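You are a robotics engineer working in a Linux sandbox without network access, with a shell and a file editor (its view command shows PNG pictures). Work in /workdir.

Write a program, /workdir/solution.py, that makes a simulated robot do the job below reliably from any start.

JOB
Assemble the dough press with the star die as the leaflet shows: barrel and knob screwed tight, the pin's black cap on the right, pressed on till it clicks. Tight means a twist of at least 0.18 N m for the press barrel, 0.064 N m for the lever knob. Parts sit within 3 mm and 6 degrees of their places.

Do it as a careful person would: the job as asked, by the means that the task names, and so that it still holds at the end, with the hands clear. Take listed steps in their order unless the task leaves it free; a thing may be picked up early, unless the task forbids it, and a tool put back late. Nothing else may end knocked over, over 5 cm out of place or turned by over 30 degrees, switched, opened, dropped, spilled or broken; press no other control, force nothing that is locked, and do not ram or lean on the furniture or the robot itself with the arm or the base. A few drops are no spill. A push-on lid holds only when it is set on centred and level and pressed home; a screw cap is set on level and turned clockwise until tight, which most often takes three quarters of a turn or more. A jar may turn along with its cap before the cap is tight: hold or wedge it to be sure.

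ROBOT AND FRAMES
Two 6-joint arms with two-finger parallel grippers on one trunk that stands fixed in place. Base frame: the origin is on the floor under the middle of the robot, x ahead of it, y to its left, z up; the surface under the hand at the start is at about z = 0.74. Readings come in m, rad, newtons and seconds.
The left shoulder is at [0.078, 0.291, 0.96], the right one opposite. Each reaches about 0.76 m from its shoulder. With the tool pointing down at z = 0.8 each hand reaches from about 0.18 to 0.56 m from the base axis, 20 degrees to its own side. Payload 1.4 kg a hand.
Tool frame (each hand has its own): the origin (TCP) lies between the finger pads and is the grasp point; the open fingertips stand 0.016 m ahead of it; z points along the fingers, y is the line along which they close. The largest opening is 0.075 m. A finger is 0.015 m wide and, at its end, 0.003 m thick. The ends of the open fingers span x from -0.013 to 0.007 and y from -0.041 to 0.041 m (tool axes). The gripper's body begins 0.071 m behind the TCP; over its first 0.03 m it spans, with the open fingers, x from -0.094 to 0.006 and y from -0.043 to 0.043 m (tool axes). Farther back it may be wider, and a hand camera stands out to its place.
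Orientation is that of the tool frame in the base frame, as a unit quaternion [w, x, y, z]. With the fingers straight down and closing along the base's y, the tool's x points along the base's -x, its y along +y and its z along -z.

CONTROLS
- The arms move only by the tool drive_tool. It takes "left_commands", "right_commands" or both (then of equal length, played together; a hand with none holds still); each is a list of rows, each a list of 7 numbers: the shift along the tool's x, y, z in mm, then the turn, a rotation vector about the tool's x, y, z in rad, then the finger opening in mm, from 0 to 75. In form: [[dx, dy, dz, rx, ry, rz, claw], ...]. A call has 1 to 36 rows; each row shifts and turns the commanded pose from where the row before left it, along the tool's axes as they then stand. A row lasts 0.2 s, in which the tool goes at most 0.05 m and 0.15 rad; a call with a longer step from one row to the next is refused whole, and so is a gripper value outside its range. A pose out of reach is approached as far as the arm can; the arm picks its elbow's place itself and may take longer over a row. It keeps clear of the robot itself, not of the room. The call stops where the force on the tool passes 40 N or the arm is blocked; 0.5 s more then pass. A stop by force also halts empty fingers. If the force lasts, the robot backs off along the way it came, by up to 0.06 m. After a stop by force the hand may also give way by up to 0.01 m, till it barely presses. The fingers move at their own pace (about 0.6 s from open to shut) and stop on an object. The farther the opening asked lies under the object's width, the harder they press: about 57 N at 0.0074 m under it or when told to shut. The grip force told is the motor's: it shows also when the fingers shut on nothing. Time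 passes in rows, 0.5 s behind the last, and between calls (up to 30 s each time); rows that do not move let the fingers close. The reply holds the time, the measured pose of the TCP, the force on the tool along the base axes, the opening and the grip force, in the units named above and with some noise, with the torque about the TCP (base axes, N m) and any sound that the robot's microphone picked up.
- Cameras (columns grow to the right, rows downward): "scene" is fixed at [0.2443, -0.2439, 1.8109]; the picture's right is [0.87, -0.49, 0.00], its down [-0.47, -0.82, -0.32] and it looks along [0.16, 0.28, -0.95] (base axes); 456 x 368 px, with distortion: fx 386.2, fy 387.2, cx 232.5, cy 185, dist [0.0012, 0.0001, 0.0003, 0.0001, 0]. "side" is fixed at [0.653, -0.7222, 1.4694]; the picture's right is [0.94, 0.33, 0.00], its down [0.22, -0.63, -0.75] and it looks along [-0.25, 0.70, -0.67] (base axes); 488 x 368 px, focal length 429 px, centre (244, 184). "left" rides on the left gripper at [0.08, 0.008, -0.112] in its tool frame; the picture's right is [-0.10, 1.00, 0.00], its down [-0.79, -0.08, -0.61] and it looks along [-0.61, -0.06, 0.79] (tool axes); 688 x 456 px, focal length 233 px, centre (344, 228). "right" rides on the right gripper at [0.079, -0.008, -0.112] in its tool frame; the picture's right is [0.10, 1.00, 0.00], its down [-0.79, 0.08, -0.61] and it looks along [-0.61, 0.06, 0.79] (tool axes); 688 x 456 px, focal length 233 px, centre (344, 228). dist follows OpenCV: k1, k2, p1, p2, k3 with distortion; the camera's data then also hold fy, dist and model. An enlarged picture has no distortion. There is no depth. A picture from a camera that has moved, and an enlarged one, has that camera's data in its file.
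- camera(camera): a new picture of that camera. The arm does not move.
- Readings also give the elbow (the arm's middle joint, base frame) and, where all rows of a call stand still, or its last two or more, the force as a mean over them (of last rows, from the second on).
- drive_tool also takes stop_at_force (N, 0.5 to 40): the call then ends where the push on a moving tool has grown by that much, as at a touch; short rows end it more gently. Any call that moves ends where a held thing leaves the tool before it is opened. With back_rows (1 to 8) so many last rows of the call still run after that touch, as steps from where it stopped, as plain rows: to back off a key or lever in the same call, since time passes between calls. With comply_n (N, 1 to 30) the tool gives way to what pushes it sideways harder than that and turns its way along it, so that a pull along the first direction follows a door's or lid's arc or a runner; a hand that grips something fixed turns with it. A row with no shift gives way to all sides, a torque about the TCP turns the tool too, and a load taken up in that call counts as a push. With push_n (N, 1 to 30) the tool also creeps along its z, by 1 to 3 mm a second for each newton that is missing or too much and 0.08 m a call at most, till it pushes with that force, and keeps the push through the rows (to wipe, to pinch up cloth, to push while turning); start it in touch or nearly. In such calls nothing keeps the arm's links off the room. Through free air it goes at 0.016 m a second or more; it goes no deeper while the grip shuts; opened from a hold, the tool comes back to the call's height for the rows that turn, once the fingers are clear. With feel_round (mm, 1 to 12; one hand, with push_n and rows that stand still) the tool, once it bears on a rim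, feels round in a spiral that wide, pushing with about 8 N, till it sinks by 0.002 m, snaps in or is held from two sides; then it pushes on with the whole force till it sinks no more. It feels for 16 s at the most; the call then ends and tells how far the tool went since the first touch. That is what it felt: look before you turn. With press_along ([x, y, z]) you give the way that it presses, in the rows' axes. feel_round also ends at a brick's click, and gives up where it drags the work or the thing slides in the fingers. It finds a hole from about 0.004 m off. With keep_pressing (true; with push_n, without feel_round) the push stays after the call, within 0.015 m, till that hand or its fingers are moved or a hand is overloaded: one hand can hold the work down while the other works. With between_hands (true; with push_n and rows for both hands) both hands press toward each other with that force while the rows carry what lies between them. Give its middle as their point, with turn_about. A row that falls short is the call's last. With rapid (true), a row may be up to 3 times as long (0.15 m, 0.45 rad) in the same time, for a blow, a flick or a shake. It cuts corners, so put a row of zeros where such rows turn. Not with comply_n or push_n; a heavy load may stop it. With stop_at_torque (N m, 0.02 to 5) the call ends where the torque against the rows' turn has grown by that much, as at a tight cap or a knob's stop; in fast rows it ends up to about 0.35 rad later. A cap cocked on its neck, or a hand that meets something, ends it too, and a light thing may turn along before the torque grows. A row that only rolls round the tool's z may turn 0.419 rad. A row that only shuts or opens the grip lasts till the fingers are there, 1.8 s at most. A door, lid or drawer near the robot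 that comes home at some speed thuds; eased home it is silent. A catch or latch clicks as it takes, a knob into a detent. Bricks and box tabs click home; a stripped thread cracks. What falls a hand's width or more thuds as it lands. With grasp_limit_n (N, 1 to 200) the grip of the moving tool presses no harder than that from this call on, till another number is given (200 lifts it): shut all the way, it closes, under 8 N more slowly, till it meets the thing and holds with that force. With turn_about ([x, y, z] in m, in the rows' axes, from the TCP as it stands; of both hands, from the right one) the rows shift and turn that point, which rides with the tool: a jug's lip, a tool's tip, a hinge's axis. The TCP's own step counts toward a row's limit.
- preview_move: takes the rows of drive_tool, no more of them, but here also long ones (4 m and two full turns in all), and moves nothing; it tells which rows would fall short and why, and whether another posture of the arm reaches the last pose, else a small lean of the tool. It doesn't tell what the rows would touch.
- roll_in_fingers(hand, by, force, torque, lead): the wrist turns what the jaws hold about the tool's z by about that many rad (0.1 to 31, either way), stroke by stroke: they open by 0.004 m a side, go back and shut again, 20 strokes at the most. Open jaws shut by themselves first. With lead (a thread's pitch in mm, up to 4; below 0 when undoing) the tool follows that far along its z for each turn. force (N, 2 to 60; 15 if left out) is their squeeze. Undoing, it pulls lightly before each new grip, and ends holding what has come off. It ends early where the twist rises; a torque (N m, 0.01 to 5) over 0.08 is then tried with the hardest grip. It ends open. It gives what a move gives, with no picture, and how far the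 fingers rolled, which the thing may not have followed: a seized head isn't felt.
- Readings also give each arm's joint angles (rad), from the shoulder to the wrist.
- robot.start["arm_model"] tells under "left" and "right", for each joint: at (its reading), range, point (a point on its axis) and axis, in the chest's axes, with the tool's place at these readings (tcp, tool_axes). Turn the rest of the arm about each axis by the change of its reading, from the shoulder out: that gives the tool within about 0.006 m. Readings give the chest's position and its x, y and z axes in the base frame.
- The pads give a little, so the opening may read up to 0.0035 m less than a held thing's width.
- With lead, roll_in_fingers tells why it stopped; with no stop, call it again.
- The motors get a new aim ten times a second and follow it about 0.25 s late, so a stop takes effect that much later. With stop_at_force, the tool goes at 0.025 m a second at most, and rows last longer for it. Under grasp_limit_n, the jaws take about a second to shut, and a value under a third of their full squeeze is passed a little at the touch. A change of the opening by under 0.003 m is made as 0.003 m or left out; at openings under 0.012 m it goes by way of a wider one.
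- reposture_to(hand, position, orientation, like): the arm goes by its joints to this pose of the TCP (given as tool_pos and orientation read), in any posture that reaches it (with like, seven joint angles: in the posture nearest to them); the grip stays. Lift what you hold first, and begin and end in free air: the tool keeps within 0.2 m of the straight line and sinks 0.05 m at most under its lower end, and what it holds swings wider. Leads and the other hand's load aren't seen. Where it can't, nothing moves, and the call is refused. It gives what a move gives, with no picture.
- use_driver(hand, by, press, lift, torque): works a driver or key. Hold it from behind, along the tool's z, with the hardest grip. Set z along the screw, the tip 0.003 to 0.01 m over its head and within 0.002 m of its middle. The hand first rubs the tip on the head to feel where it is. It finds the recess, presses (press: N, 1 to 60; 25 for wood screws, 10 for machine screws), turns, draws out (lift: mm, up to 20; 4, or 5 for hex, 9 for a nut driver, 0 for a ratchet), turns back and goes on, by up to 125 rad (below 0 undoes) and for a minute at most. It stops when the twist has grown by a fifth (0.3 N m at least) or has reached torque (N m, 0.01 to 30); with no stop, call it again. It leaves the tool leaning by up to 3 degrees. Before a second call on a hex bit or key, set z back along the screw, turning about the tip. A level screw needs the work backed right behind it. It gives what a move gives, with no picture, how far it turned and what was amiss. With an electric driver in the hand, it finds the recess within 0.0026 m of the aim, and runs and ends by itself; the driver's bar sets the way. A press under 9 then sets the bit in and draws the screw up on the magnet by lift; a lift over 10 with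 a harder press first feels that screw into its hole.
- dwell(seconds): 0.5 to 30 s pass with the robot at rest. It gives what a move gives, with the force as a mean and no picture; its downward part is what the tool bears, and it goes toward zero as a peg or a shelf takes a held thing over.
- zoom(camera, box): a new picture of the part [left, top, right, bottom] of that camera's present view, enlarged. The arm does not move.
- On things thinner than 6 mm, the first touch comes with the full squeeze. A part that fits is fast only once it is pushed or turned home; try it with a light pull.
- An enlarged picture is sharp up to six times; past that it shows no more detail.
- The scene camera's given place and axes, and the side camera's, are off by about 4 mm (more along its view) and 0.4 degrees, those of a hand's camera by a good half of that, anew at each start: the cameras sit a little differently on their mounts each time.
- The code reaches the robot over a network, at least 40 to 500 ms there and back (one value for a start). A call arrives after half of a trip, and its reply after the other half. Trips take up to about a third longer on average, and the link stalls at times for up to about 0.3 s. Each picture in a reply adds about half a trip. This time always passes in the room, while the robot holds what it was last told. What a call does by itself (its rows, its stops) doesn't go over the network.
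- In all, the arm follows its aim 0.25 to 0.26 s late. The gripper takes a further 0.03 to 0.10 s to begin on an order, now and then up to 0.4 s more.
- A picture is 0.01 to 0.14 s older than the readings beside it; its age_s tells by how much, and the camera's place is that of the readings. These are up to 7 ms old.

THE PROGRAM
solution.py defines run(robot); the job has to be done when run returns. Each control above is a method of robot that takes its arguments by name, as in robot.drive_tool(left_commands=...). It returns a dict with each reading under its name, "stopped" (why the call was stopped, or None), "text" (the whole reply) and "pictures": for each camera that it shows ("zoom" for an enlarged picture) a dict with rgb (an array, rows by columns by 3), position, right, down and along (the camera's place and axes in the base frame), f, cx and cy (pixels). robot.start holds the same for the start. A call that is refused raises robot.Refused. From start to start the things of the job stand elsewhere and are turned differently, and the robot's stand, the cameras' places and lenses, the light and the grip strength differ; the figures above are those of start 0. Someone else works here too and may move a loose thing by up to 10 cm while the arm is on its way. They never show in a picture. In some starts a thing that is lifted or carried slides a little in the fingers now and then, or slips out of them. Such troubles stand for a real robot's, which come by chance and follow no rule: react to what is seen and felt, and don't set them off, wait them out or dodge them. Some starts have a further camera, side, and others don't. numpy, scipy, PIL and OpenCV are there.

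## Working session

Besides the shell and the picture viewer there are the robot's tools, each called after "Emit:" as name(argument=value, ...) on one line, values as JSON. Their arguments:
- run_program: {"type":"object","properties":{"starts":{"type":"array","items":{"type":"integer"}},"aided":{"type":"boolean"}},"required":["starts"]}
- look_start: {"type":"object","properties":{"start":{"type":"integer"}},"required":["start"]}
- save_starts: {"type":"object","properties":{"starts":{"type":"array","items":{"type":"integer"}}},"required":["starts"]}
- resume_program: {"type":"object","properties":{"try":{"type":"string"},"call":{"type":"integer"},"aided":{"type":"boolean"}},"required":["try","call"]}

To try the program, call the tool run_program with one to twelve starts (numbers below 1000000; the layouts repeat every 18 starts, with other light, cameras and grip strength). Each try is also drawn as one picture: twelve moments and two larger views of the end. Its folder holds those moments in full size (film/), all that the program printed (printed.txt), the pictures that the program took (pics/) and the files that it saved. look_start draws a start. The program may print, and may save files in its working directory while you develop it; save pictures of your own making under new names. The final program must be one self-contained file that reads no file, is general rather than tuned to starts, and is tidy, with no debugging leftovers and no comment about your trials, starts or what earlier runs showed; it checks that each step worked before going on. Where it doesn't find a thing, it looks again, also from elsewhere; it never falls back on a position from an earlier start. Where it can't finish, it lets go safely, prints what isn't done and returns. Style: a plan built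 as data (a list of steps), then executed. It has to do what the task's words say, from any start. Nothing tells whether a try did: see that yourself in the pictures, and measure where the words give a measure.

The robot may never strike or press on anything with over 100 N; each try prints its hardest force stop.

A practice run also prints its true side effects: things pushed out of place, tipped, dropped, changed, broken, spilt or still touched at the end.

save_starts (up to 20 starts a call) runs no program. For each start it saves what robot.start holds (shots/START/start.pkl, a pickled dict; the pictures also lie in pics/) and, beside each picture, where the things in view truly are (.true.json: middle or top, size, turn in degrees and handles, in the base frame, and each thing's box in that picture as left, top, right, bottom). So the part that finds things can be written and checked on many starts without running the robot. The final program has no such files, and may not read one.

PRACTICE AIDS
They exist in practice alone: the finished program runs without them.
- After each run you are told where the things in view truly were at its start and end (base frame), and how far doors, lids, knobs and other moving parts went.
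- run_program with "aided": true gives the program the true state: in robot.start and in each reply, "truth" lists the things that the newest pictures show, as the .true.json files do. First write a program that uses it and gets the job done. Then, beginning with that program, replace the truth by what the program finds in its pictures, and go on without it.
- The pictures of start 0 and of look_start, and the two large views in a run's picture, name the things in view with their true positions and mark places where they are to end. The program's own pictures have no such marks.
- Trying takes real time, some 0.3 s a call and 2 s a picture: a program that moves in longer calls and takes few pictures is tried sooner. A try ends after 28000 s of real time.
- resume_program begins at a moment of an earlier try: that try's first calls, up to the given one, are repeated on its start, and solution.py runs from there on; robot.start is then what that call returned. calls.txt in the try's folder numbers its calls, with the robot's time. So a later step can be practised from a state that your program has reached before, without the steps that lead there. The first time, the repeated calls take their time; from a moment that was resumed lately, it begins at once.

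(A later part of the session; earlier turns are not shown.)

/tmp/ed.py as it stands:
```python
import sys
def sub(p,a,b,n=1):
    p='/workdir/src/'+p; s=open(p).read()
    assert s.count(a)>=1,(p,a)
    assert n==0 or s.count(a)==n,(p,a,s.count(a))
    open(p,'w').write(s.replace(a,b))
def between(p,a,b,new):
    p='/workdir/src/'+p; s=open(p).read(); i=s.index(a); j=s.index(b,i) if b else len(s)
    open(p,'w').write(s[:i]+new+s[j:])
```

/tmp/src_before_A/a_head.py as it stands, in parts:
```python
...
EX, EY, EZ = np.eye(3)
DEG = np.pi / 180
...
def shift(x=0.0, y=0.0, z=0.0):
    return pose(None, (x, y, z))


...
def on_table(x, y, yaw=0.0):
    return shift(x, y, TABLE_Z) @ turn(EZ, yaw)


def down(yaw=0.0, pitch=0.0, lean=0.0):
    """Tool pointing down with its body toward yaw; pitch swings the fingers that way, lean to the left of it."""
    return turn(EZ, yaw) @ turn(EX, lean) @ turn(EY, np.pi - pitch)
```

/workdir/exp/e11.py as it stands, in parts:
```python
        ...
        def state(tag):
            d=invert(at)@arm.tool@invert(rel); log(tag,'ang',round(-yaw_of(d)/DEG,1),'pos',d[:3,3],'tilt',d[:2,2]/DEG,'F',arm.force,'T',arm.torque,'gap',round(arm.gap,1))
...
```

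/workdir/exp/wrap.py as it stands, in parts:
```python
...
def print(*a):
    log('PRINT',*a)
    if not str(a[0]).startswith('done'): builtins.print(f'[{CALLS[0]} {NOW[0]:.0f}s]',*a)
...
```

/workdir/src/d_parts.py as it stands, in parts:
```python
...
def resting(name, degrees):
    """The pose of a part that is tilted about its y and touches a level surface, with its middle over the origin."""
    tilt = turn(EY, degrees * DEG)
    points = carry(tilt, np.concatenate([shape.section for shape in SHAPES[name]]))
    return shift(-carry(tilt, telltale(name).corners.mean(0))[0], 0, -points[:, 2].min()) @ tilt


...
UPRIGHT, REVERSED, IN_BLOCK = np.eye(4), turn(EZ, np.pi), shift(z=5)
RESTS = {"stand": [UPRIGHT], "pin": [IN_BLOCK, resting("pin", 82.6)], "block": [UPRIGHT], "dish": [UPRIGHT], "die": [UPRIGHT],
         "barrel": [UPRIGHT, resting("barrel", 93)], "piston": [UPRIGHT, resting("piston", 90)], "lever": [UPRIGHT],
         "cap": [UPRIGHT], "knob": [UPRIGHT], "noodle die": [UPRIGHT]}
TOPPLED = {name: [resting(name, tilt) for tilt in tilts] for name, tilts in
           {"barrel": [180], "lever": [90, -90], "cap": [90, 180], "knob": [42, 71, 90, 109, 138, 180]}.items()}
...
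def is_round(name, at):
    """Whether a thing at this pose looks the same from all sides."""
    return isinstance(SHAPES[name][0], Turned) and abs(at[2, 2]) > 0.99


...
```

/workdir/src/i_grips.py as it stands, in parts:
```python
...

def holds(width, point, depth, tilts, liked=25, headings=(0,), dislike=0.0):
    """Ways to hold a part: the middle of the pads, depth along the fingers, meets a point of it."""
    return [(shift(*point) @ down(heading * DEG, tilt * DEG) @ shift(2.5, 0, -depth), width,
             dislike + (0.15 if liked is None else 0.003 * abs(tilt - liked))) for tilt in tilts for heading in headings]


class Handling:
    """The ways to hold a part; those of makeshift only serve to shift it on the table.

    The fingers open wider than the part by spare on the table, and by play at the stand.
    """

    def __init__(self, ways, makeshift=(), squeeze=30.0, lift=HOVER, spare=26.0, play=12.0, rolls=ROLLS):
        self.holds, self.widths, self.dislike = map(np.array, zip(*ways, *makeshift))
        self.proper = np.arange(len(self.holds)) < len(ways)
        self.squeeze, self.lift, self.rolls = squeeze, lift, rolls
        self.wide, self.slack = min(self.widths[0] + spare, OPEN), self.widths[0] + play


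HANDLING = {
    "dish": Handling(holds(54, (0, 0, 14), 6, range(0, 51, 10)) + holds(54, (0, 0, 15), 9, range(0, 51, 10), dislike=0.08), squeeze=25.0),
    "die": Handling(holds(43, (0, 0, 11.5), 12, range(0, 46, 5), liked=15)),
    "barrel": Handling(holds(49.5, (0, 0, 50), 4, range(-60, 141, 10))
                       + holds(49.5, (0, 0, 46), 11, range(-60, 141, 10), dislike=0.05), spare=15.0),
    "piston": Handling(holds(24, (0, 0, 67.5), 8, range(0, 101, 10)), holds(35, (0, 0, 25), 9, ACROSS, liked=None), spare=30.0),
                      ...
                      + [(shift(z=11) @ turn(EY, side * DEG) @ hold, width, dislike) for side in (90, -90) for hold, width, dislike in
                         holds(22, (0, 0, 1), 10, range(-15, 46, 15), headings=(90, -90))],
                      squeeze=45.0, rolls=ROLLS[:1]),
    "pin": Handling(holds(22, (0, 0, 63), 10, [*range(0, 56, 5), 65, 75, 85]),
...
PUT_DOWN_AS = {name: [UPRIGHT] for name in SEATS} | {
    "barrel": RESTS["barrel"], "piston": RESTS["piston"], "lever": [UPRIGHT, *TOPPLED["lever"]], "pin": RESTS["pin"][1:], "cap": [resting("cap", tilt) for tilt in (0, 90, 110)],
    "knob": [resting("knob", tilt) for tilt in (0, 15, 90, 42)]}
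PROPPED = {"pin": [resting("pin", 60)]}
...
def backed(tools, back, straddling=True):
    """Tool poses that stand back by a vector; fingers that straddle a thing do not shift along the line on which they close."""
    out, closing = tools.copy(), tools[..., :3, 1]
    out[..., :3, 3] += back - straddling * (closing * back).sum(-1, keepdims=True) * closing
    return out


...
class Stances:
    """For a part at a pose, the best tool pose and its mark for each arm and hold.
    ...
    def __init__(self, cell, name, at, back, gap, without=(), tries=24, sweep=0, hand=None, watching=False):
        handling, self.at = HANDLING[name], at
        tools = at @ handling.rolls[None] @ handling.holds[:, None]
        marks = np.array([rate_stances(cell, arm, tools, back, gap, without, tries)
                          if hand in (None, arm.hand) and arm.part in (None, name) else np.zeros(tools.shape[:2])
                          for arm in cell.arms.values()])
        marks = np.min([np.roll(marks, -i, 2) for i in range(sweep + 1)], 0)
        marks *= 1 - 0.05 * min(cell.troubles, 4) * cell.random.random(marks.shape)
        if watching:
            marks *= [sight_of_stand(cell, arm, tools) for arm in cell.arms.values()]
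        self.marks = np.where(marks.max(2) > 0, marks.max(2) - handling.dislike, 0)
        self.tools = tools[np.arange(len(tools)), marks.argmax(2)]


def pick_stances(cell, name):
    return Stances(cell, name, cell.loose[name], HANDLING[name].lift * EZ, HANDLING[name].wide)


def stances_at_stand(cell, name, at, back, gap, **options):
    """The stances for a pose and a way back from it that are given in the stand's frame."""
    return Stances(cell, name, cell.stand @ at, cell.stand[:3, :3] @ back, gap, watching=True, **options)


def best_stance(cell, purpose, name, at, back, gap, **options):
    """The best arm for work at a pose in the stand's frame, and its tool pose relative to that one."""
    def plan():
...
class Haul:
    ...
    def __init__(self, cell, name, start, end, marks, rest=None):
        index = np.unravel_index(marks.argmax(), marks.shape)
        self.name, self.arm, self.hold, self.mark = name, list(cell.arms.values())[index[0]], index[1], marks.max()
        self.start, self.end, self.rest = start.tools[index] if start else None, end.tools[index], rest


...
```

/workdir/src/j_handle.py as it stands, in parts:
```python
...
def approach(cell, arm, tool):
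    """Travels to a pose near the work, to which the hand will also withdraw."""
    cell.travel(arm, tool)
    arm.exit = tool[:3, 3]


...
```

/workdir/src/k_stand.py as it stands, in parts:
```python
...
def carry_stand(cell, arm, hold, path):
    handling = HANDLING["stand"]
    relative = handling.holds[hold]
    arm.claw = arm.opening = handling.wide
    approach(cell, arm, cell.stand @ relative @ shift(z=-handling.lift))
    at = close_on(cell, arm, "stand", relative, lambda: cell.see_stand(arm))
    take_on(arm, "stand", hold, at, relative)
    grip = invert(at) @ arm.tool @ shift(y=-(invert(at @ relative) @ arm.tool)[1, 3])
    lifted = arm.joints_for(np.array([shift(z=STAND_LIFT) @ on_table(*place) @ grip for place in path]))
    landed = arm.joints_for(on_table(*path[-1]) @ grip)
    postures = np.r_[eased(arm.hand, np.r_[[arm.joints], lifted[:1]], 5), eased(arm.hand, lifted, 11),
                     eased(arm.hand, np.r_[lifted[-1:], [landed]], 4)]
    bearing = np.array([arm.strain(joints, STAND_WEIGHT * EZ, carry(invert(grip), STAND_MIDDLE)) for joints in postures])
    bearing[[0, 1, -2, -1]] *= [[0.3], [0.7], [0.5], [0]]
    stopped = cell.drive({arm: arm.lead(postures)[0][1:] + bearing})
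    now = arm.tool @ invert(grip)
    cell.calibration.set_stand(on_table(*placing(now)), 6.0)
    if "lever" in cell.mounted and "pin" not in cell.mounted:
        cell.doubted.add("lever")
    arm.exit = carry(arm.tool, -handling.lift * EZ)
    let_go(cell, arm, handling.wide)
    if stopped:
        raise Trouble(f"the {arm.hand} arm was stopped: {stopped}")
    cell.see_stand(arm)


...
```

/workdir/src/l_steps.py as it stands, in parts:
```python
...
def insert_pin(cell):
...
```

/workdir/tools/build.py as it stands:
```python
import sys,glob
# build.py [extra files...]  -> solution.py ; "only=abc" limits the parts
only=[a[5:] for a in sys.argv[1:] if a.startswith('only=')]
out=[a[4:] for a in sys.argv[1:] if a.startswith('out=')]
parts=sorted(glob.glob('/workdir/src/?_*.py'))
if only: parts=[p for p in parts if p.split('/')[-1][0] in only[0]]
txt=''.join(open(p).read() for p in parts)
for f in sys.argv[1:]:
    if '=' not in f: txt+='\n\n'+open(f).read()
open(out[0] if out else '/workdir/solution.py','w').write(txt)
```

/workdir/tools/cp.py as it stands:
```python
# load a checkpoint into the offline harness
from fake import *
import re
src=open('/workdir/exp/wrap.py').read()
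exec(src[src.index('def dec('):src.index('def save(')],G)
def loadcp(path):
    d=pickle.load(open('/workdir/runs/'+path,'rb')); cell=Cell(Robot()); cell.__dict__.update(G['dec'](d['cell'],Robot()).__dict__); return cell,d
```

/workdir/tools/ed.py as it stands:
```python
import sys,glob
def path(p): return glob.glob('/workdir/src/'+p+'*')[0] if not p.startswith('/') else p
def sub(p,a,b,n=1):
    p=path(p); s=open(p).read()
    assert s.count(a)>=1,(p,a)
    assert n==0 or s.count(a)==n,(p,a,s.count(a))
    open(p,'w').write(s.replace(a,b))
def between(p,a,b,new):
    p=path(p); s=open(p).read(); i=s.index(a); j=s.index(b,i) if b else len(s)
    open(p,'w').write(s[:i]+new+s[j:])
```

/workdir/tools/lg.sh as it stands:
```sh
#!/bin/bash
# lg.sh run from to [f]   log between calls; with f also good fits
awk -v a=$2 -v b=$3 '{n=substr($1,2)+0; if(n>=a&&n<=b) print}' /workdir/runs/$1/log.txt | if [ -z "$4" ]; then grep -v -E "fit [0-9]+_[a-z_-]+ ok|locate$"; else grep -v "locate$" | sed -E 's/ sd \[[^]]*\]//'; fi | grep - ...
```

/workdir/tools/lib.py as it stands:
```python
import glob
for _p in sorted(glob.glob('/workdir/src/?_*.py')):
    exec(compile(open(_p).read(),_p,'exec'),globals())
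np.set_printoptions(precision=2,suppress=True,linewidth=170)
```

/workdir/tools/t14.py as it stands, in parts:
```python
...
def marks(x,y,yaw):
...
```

View /workdir/runs/043_start56/film.png

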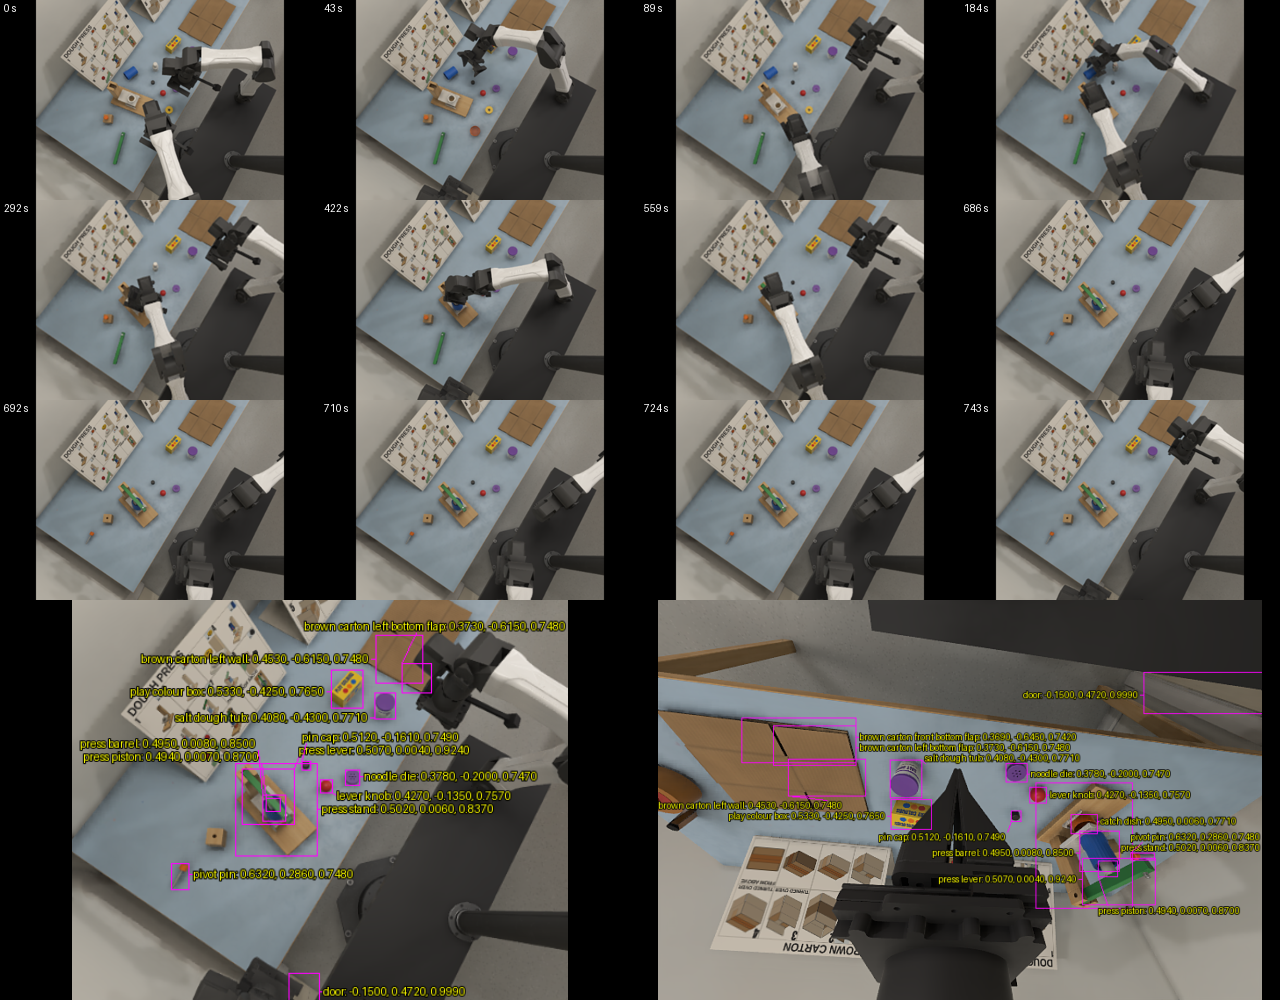

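```bash
cd /workdir; cat > tools/t38.py <<'EOF'
from cp import *
cell,d=loadcp('043_start56/tp_454.pkl')
cell.loose={}; cell.clutter=[]; cell.mounted={}; cell.calibration.state[:]=0; cell.calibration.state[42]=3000; cell.troubles=0
cell.backdrop.foot[:]=900
import sys
for name,rests in [('pin',RESTS['pin'][1:]),('cap',[UPRIGHT]+TOPPLED['cap']),('knob',[UPRIGHT,resting('knob',90),resting('knob',180)]),('barrel',RESTS['barrel']),('piston',RESTS['piston']),('lever',[UPRIGHT,TOPPLED['lever'][0]]),('die',[UPRIGHT]),('dish',[UPRIGHT])]:
    h=HANDLING[name]
    for rest in rests:
        out=[]
        for r in (200,250,300,450,500,540,570,600,630,660):
            c=[0,0]; yaws=[0] if is_round(name,rest) else np.arange(0,360,30)*DEG
            for yaw in yaws:
                at=on_table(60+r*.97,300-r*.243,yaw)@rest
                for k,gap in enumerate((h.wide,h.widths.max()+9)):
                    c[k]+=Stances(cell,name,at,h.lift*EZ,gap,hand='left').marks.max()>0
            out.append(f'{r}:{c[0]*100//len(yaws):3d}/{c[1]*100//len(yaws):3d}')
        print(f'{name:7s}',f'{np.degrees(np.arccos(rest[2,2])):4.0f}',*out,flush=True)
EOF
time tools/py t38.py
```

```text
pin       83 200:100/100 250:100/100 300:100/100 450:100/100 500:100/100 540:100/100 570: 66/100 600: 66/100 630: 33/ 33 660:  0/  0
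cap        0 200:100/100 250:100/100 300:100/100 450:100/100 500:100/100 540:100/100 570:100/100 600:100/100 630:100/100 660:100/100
cap       90 200:100/100 250:100/100 300:100/100 450:100/100 500:100/100 540:100/100 570: 66/100 600: 66/100 630: 33/ 33 660: 33/ 33
cap      180 200:100/100 250:100/100 300:100/100 450:100/100 500:100/100 540:100/100 570:100/100 600:100/100 630:  0/  0 660:  0/  0
knob       0 200:100/100 250:100/100 300:100/100 450:100/100 500:100/100 540:100/100 570:100/100 600:100/100 630:100/100 660:100/100
knob      90 200:100/100 250:100/100 300:100/100 450:100/100 500:100/100 540:100/100 570:100/100 600:100/100 630: 66/ 66 660: 33/ 33
knob     180 200:100/100 250:100/100 300:100/100 450:100/100 500:100/100 540:100/100 570:100/100 600:100/100 630:100/100 660:100/100
barrel     0 200:100/100 250:100/100 300:100/100 450:100/100 500:100/100 540:100/100 570:100/100 600:100/100 630:100/100 660:100/100
barrel    93 200: 83/ 83 250: 83/ 83 300: 91/ 91 450:100/100 500:100/100 540:100/100 570:100/100 600:100/100 630:100/100 660:100/100
piston     0 200:100/100 250:100/100 300:100/100 450:100/100 500:100/100 540:100/100 570:100/100 600:100/100 630:100/100 660:100/100
piston    90 200:100/100 250:100/100 300:100/100 450:100/100 500:100/100 540:100/100 570:100/100 600:100/100 630: 50/ 50 660: 16/ 16
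lever      0 200:100/100 250:100/100 300:100/100 450:100/100 500:100/100 540:100/100 570:100/100 600: 83/ 83 630: 66/ 66 660: 66/ 66
lever     90 200:100/100 250:100/100 300:100/100 450:100/100 500:100/100 540: 58/ 58 570: 16/ 16 600:  8/  8 630:  0/  0 660:  0/  0
die        0 200:100/100 250:100/100 300:100/100 450:100/100 500:100/100 540:100/100 570:100/100 600:100/100 630:100/100 660:100/100
dish       0 200:100/100 250:100/100 300:100/100 450:100/100 500:100/100 540:100/100 570:100/100 600:100/100 630:100/100 660:100/100
real	0m27.491s
user	0m27.380s
sys	0m0.088s
```

```bash
cd /workdir; cat > /tmp/e4.py <<'EOF'
import sys; sys.path.insert(0,'/workdir/tools')
from ed import *
between('i_grips','def holds(','class Handling','''def holds(width, point, depth, tilts, liked=25, headings=(0,), leans=(0,), dislike=0.0):
    """Ways to hold a part: the middle of the pads, depth along the fingers, meets a point of it."""
    return [(shift(*point) @ down(heading * DEG, tilt * DEG, lean * DEG) @ shift(2.5, 0, -depth), width,
             dislike + (0.15 if liked is None else 0.003 * abs(tilt - liked)))
            for tilt, heading, lean in itertools.product(tilts, headings, leans)]


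''')
sub('i_grips','''                         holds(22, (0, 0, 1), 10, range(-15, 46, 15), headings=(90, -90))],''','''                         holds(22, (0, 0, 1), 10, range(-15, 46, 15), headings=(90, -90))
                         + holds(22, (0, 0, 4.5), 11, range(0, 46, 15), headings=(90, -90), leans=(17, -17), dislike=0.3)],''')
between('i_grips','def pick_stances','def stances_at_stand','''def pick_stances(cell, name):
    """The stances for taking a loose part; the fingers open less where there is no other way."""
    handling = HANDLING[name]
    for gap in (handling.wide, handling.widths.max() + 9):
        stances = Stances(cell, name, cell.loose[name], handling.lift * EZ, gap)
        if stances.marks.max() > 0:
            break
    return stances


''')
sub('i_grips','''        handling, self.at = HANDLING[name], at
''','''        handling, self.at, self.gap = HANDLING[name], at, gap
''')
sub('i_grips','''        self.start, self.end, self.rest = start.tools[index] if start else None, end.tools[index], rest
''','''        self.start, self.gap = (start.tools[index], start.gap) if start else (None, None)
        self.end, self.rest = end.tools[index], rest
''')
sub('j_handle','''    arm.claw = arm.opening = handling.wide
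    approach(cell, arm, backed(haul.start''','''    arm.claw = arm.opening = haul.gap
    approach(cell, arm, backed(haul.start''')
sub('i_grips','''    "barrel": RESTS["barrel"], "piston": RESTS["piston"], "lever": [UPRIGHT, *TOPPLED["lever"]], "pin": RESTS["pin"][1:], "cap": [resting("cap", tilt) for tilt in (0, 90, 110)],
    "knob"''','''    "barrel": RESTS["barrel"], "piston": RESTS["piston"], "lever": [UPRIGHT, *TOPPLED["lever"]], "pin": RESTS["pin"][1:],
    "cap": [resting("cap", tilt) for tilt in (0, 90, 110)], "knob"''')
EOF
python3 /tmp/e4.py; python3 tools/build.py; sed -i "s/^for name,rests in .*/for name,rests in [('lever',TOPPLED['lever'])]:/" tools/t38.py; tools/py t38.py
cat > tools/t39.py <<'EOF'
from cp import *
cell,d=loadcp('043_start56/tp_454.pkl')
insert_pin(cell)
EOF
tools/py t39.py; cat tools/fake.py | sed -n 1,70p
```

```text
lever     90 200:100/100 250:100/100 300:100/100 450:100/100 500:100/100 540: 58/100 570: 16/ 50 600:  8/ 41 630:  0/  0 660:  0/  0
lever     90 200:100/100 250:100/100 300:100/100 450:100/100 500:100/100 540: 58/100 570: 16/ 50 600:  8/ 41 630:  0/  0 660:  0/  0
# offline dry run of the plan with a perfect robot
from bp import *
import sys,time,traceback
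import lib
G=vars(lib)
START=pickle.load(open('/workdir/shots/0/start.pkl','rb'))
class Robot:
    start=START
    class Refused(Exception): pass
ROWS=[0]; LOG=[]
def note(*a): LOG.append(' '.join(map(str,a)))
def drive(self,aims,**o):
    if not all(np.isfinite(p).all() and joint_room(p).min()>-0.15 for p in aims.values()): raise Trouble("a move leads out of reach")
    n=0
    for arm,p in aims.items():
        p=arm.paced(p); n=max(n,len(p)); arm.aim=p[-1]
        if 'stop_at_torque' in o:
            self.strokes+=1
            if self.strokes>9: arm.aim=arm.joints; return 'torque'
        arm.joints=p[-1]; arm.gap=arm.claw if arm.claw>0 else (self.width if self.width else 0)
    ROWS[0]+=n+3
    if len(aims)==2: self.heard+='heard: snap'
def set_claw(self,arm,claw,**o):
    arm.claw=claw; arm.gap=claw if claw>0 else self.width; ROWS[0]+=6
Cell.drive=drive; Cell.set_claw=set_claw; Cell.width=0; Cell.strokes=0
Lag.at=lambda s,signs: np.zeros(6)*signs
Arm.strain=lambda s,*a,**k: np.zeros(6)
Cell.look=lambda s,*a,**k: None
Cell.realign=lambda s,arm: None
Cell.see_stand=lambda s,arm,view=None,widely=False: s.stand
Cell.see_loose=lambda s,arm,name,doubt=5: s.loose[name]
def see_mounted(s,arm,name,stand,view=None,looser=0):
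    if name in('barrel','knob') and s.strokes>6: s.mounted[name]=seat_of(s,name)
    return True
Cell.see_mounted=see_mounted
Cell.see_load=lambda s,arm: True
G['holds_width']=lambda arm,w: np.array([True])
class FScan:
    def __init__(s,cell,arm=None): pass
    def update(s,wary=False): pass
    def map_backdrop(s): pass
    def map_clutter(s): pass
    def locate(s,name): return None
G['Scan']=FScan
def wrap_fn(name,fmt):
    f=G[name]
    def g(*a,**k):
        t=time.time(); r=f(*a,**k); note('  ',name,fmt(r,*a,**k),f'{time.time()-t:.1f}s'); return r
    G[name]=g
wrap_fn('plan_haul',lambda r,cell,name,seat=None,rests=None: r and f'{name} {r.arm.hand} hold {r.hold} mark {r.mark:.2f} rest {None if r.rest is None else (r.rest.at[:3,3].round(),round(np.degrees(np.arccos(r.rest.at[2,2]))))}')
wrap_fn('carry_stand',lambda r,cell,arm,hold,path: f'{arm.hand} hold {hold} {path[0]*[1,1,1/DEG]} -> {path[-1]*[1,1,1/DEG]}')
wrap_fn('stand_routes',lambda r,cell,plan: r and f'{r[0][0]:.1f} {r[0][2]}')
wrap_fn('stroke_plan',lambda r,cell,name: r and f'{name} {r[0].hand} {r[2]/DEG:.0f}')
_st=G['screw_tight']
_route=Cell.route
def route(s,arm,start,goal):
    t=time.time(); r=_route(s,arm,start,goal)
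    if time.time()-t>1.5: note('   route',arm.hand,r is not None and len(r),f'{time.time()-t:.1f}s')
    return r
Cell.route=route
def make(n):
    d=pickle.load(open(f'/workdir/view/lay{n}.pkl','rb')); cell=Cell(Robot())
    cell.calibration.set_stand(d['stand'],1); cell.lost_stand=False; cell.loose=dict(d['loose']); cell.backdrop.foot=d['foot']; cell.inland=d['inland']
    cell.clutter=[Body([Convex('white',c)],np.eye(4)) for c in d['clutter']]
    return cell
def dry(n,verbose=True):
    cell=make(n); LOG.clear(); ROWS[0]=0; t0=time.time(); bad=[]
    for words,part,action,options in PLAN:
        for tr in range(4):
            cell.troubles=tr; t=time.time(); r0=ROWS[0]
```

```bash
cd /workdir; tools/lg.sh 043_start45 826 945 f | grep -v -E "_stand ok" | cut -c1-140 | head -90
```

```text
[826 1407s] fit 1360_cap ok sup 0.91 cov 0.92 n 235 f 1155 moved [-0.1 0.7 0.2 -0.2 0.5 0.] see_load
[826 1407s] pick <cap right hold 10 mark 0.38 rest None> 
[830 1424s] fit 1361_cap ok sup 0.78 cov 0.77 n 288 f 1168 moved [-1.1 -0.1 -0.4 -0.7 0.9 0.] see_load
[837 1438s] TRUE-MOVE pivot pin 4 mm to [545. 88. 919.] tilt 90
[839 1441s] touch_pin -> left 
[841 1441s] fit 1364_cap ok sup 0.82 cov 0.76 n 287 f 1162 moved [0.5 0.3 -0.1 0.3 0.2 0.] see_load
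[846 1447s] fit 1366_cap ok sup 0.81 cov 0.75 n 286 f 1168 moved [0.1 0.2 -0.1 0.4 0. 0.] see_load
[848 1451s] slide right off [0.9 0.7 3.8]
[854 1458s] fit 1368_cap ok sup 0.79 cov 0.76 n 285 f 1168 moved [-0.1 0. -0.1 -0.2 -0.1 0.] see_load
[857 1464s] slide right off [0.5 4.5 6.]
[863 1471s] fit 1370_cap ok sup 0.74 cov 0.74 n 286 f 1168 moved [-0. 0. -0.1 -0.1 -0. 0.] see_load
[866 1477s] slide right off [0.4 5.5 5.9]
[872 1483s] fit 1372_cap ok sup 0.78 cov 0.78 n 286 f 1168 moved [-0.1 0.1 -0.1 -0.2 -0. 0.] see_load
[874 1488s] slide right off [0.4 4.8 5.9]
[880 1495s] fit 1374_cap ok sup 0.73 cov 0.76 n 287 f 1168 moved [-0.5 -0.1 -0.1 -0.5 -0.1 0.] see_load
[882 1500s] TRUE-MOVE pivot pin 4 mm to [547. 92. 919.] tilt 91
[882 1500s] slide right off [1.2 1. 3.1]
[888 1506s] fit 1376_cap ok sup 0.69 cov 0.75 n 285 f 1168 moved [-0.1 0. -0.1 -0.1 -0.1 0.] see_load
[891 1513s] TRUE-MOVE pivot pin 4 mm to [546. 92. 919.] tilt 90
[891 1513s] slide right off [-1.4 4.1 5.1]
[897 1520s] fit 1378_cap ok sup 0.73 cov 0.77 n 282 f 1168 moved [-0.3 0.1 -0.3 -0.1 0.1 0.] see_load
[902 1525s] fit 1380_cap ok sup 0.75 cov 0.74 n 283 f 1155 moved [0.5 -0.1 0. 0.4 0. -0.] see_load
[907 1534s] slide right off [0.2 4.5 6.2]
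[913 1540s] fit 1382_cap ok sup 0.66 cov 0.74 n 284 f 1155 moved [0.1 0.1 0. 0.3 0. -0.] see_load
[915 1545s] TRUE-MOVE pivot pin 4 mm to [546. 92. 919.] tilt 91
[915 1545s] slide right off [-1.1 0.5 3.2]
[921 1551s] fit 1384_cap ok sup 0.75 cov 0.76 n 282 f 1155 moved [-0.4 -0. -0.1 -0.6 -0. 0.] see_load
[924 1558s] slide right off [-0.1 4.3 5.6]
[930 1564s] fit 1386_cap ok sup 0.67 cov 0.73 n 283 f 1155 moved [-0. 0. -0. -0. 0. 0.] see_load
[933 1566s] fit 1388_cap ok sup 0.70 cov 0.75 n 282 f 1155 moved [0.2 0.2 0. 0.3 -0. 0.] see_load
[935 1571s] slide right off [1.2 0. 1.]
[936 1573s] slide right off [0.8 1.3 1.8]
[937 1574s] start_cap right left 
[940 1579s] squeeze left right [10. 1.5 16.3] 
[945 1583s] fit 1390_cap ok sup 0.68 cov 0.79 n 212 f 699 moved [1. -0.1 0.1 0.2 -0.1 -0.] <genexpr>
[945 1583s] inspect cap right .. -> (right, [1. -0.1 0.1 0.2 -0.1 -0.]) 
[945 1583s] TROUBLE the cap did not click press_cap
[945 1583s] PRINT trouble with 'press the cap on from the right till it clicks': the cap did not click
```

```bash
cd /workdir; ls; wc -l src/*; python3 tools/build.py; wc solution.py; ls runs | tail -12
```

```text
exp
pics
runs
shots
solution.py
src
start0
tools
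view
   116 src/a_head.py
    52 src/b_kin.py
   173 src/c_shapes.py
   143 src/d_parts.py
   258 src/e_vision.py
   224 src/f_arms.py
   322 src/g_cell.py
   294 src/h_survey.py
   231 src/i_grips.py
   168 src/j_handle.py
   226 src/k_stand.py
   471 src/l_steps.py
    99 src/m_plan.py
  2777 total
  2777  17147 138992 solution.py
040_start42
040_start47
040_start8
041_start39
041_start46
041_start48
041_start52
042_start46
043_start43
043_start45
043_start54
043_start56
```

```bash
cd /workdir; time tools/py fake.py -q 3 10 2>&1 | tail -50
```

```text
LAYOUT 3 cpu 30s move 648s stand [ 470.   30. -105.] carries 2 rests 1

LAYOUT 10 cpu 27s move 621s stand [ 500.   10. -109.] carries 1 rests 2

real	0m57.829s
user	0m56.555s
sys	0m0.636s
```

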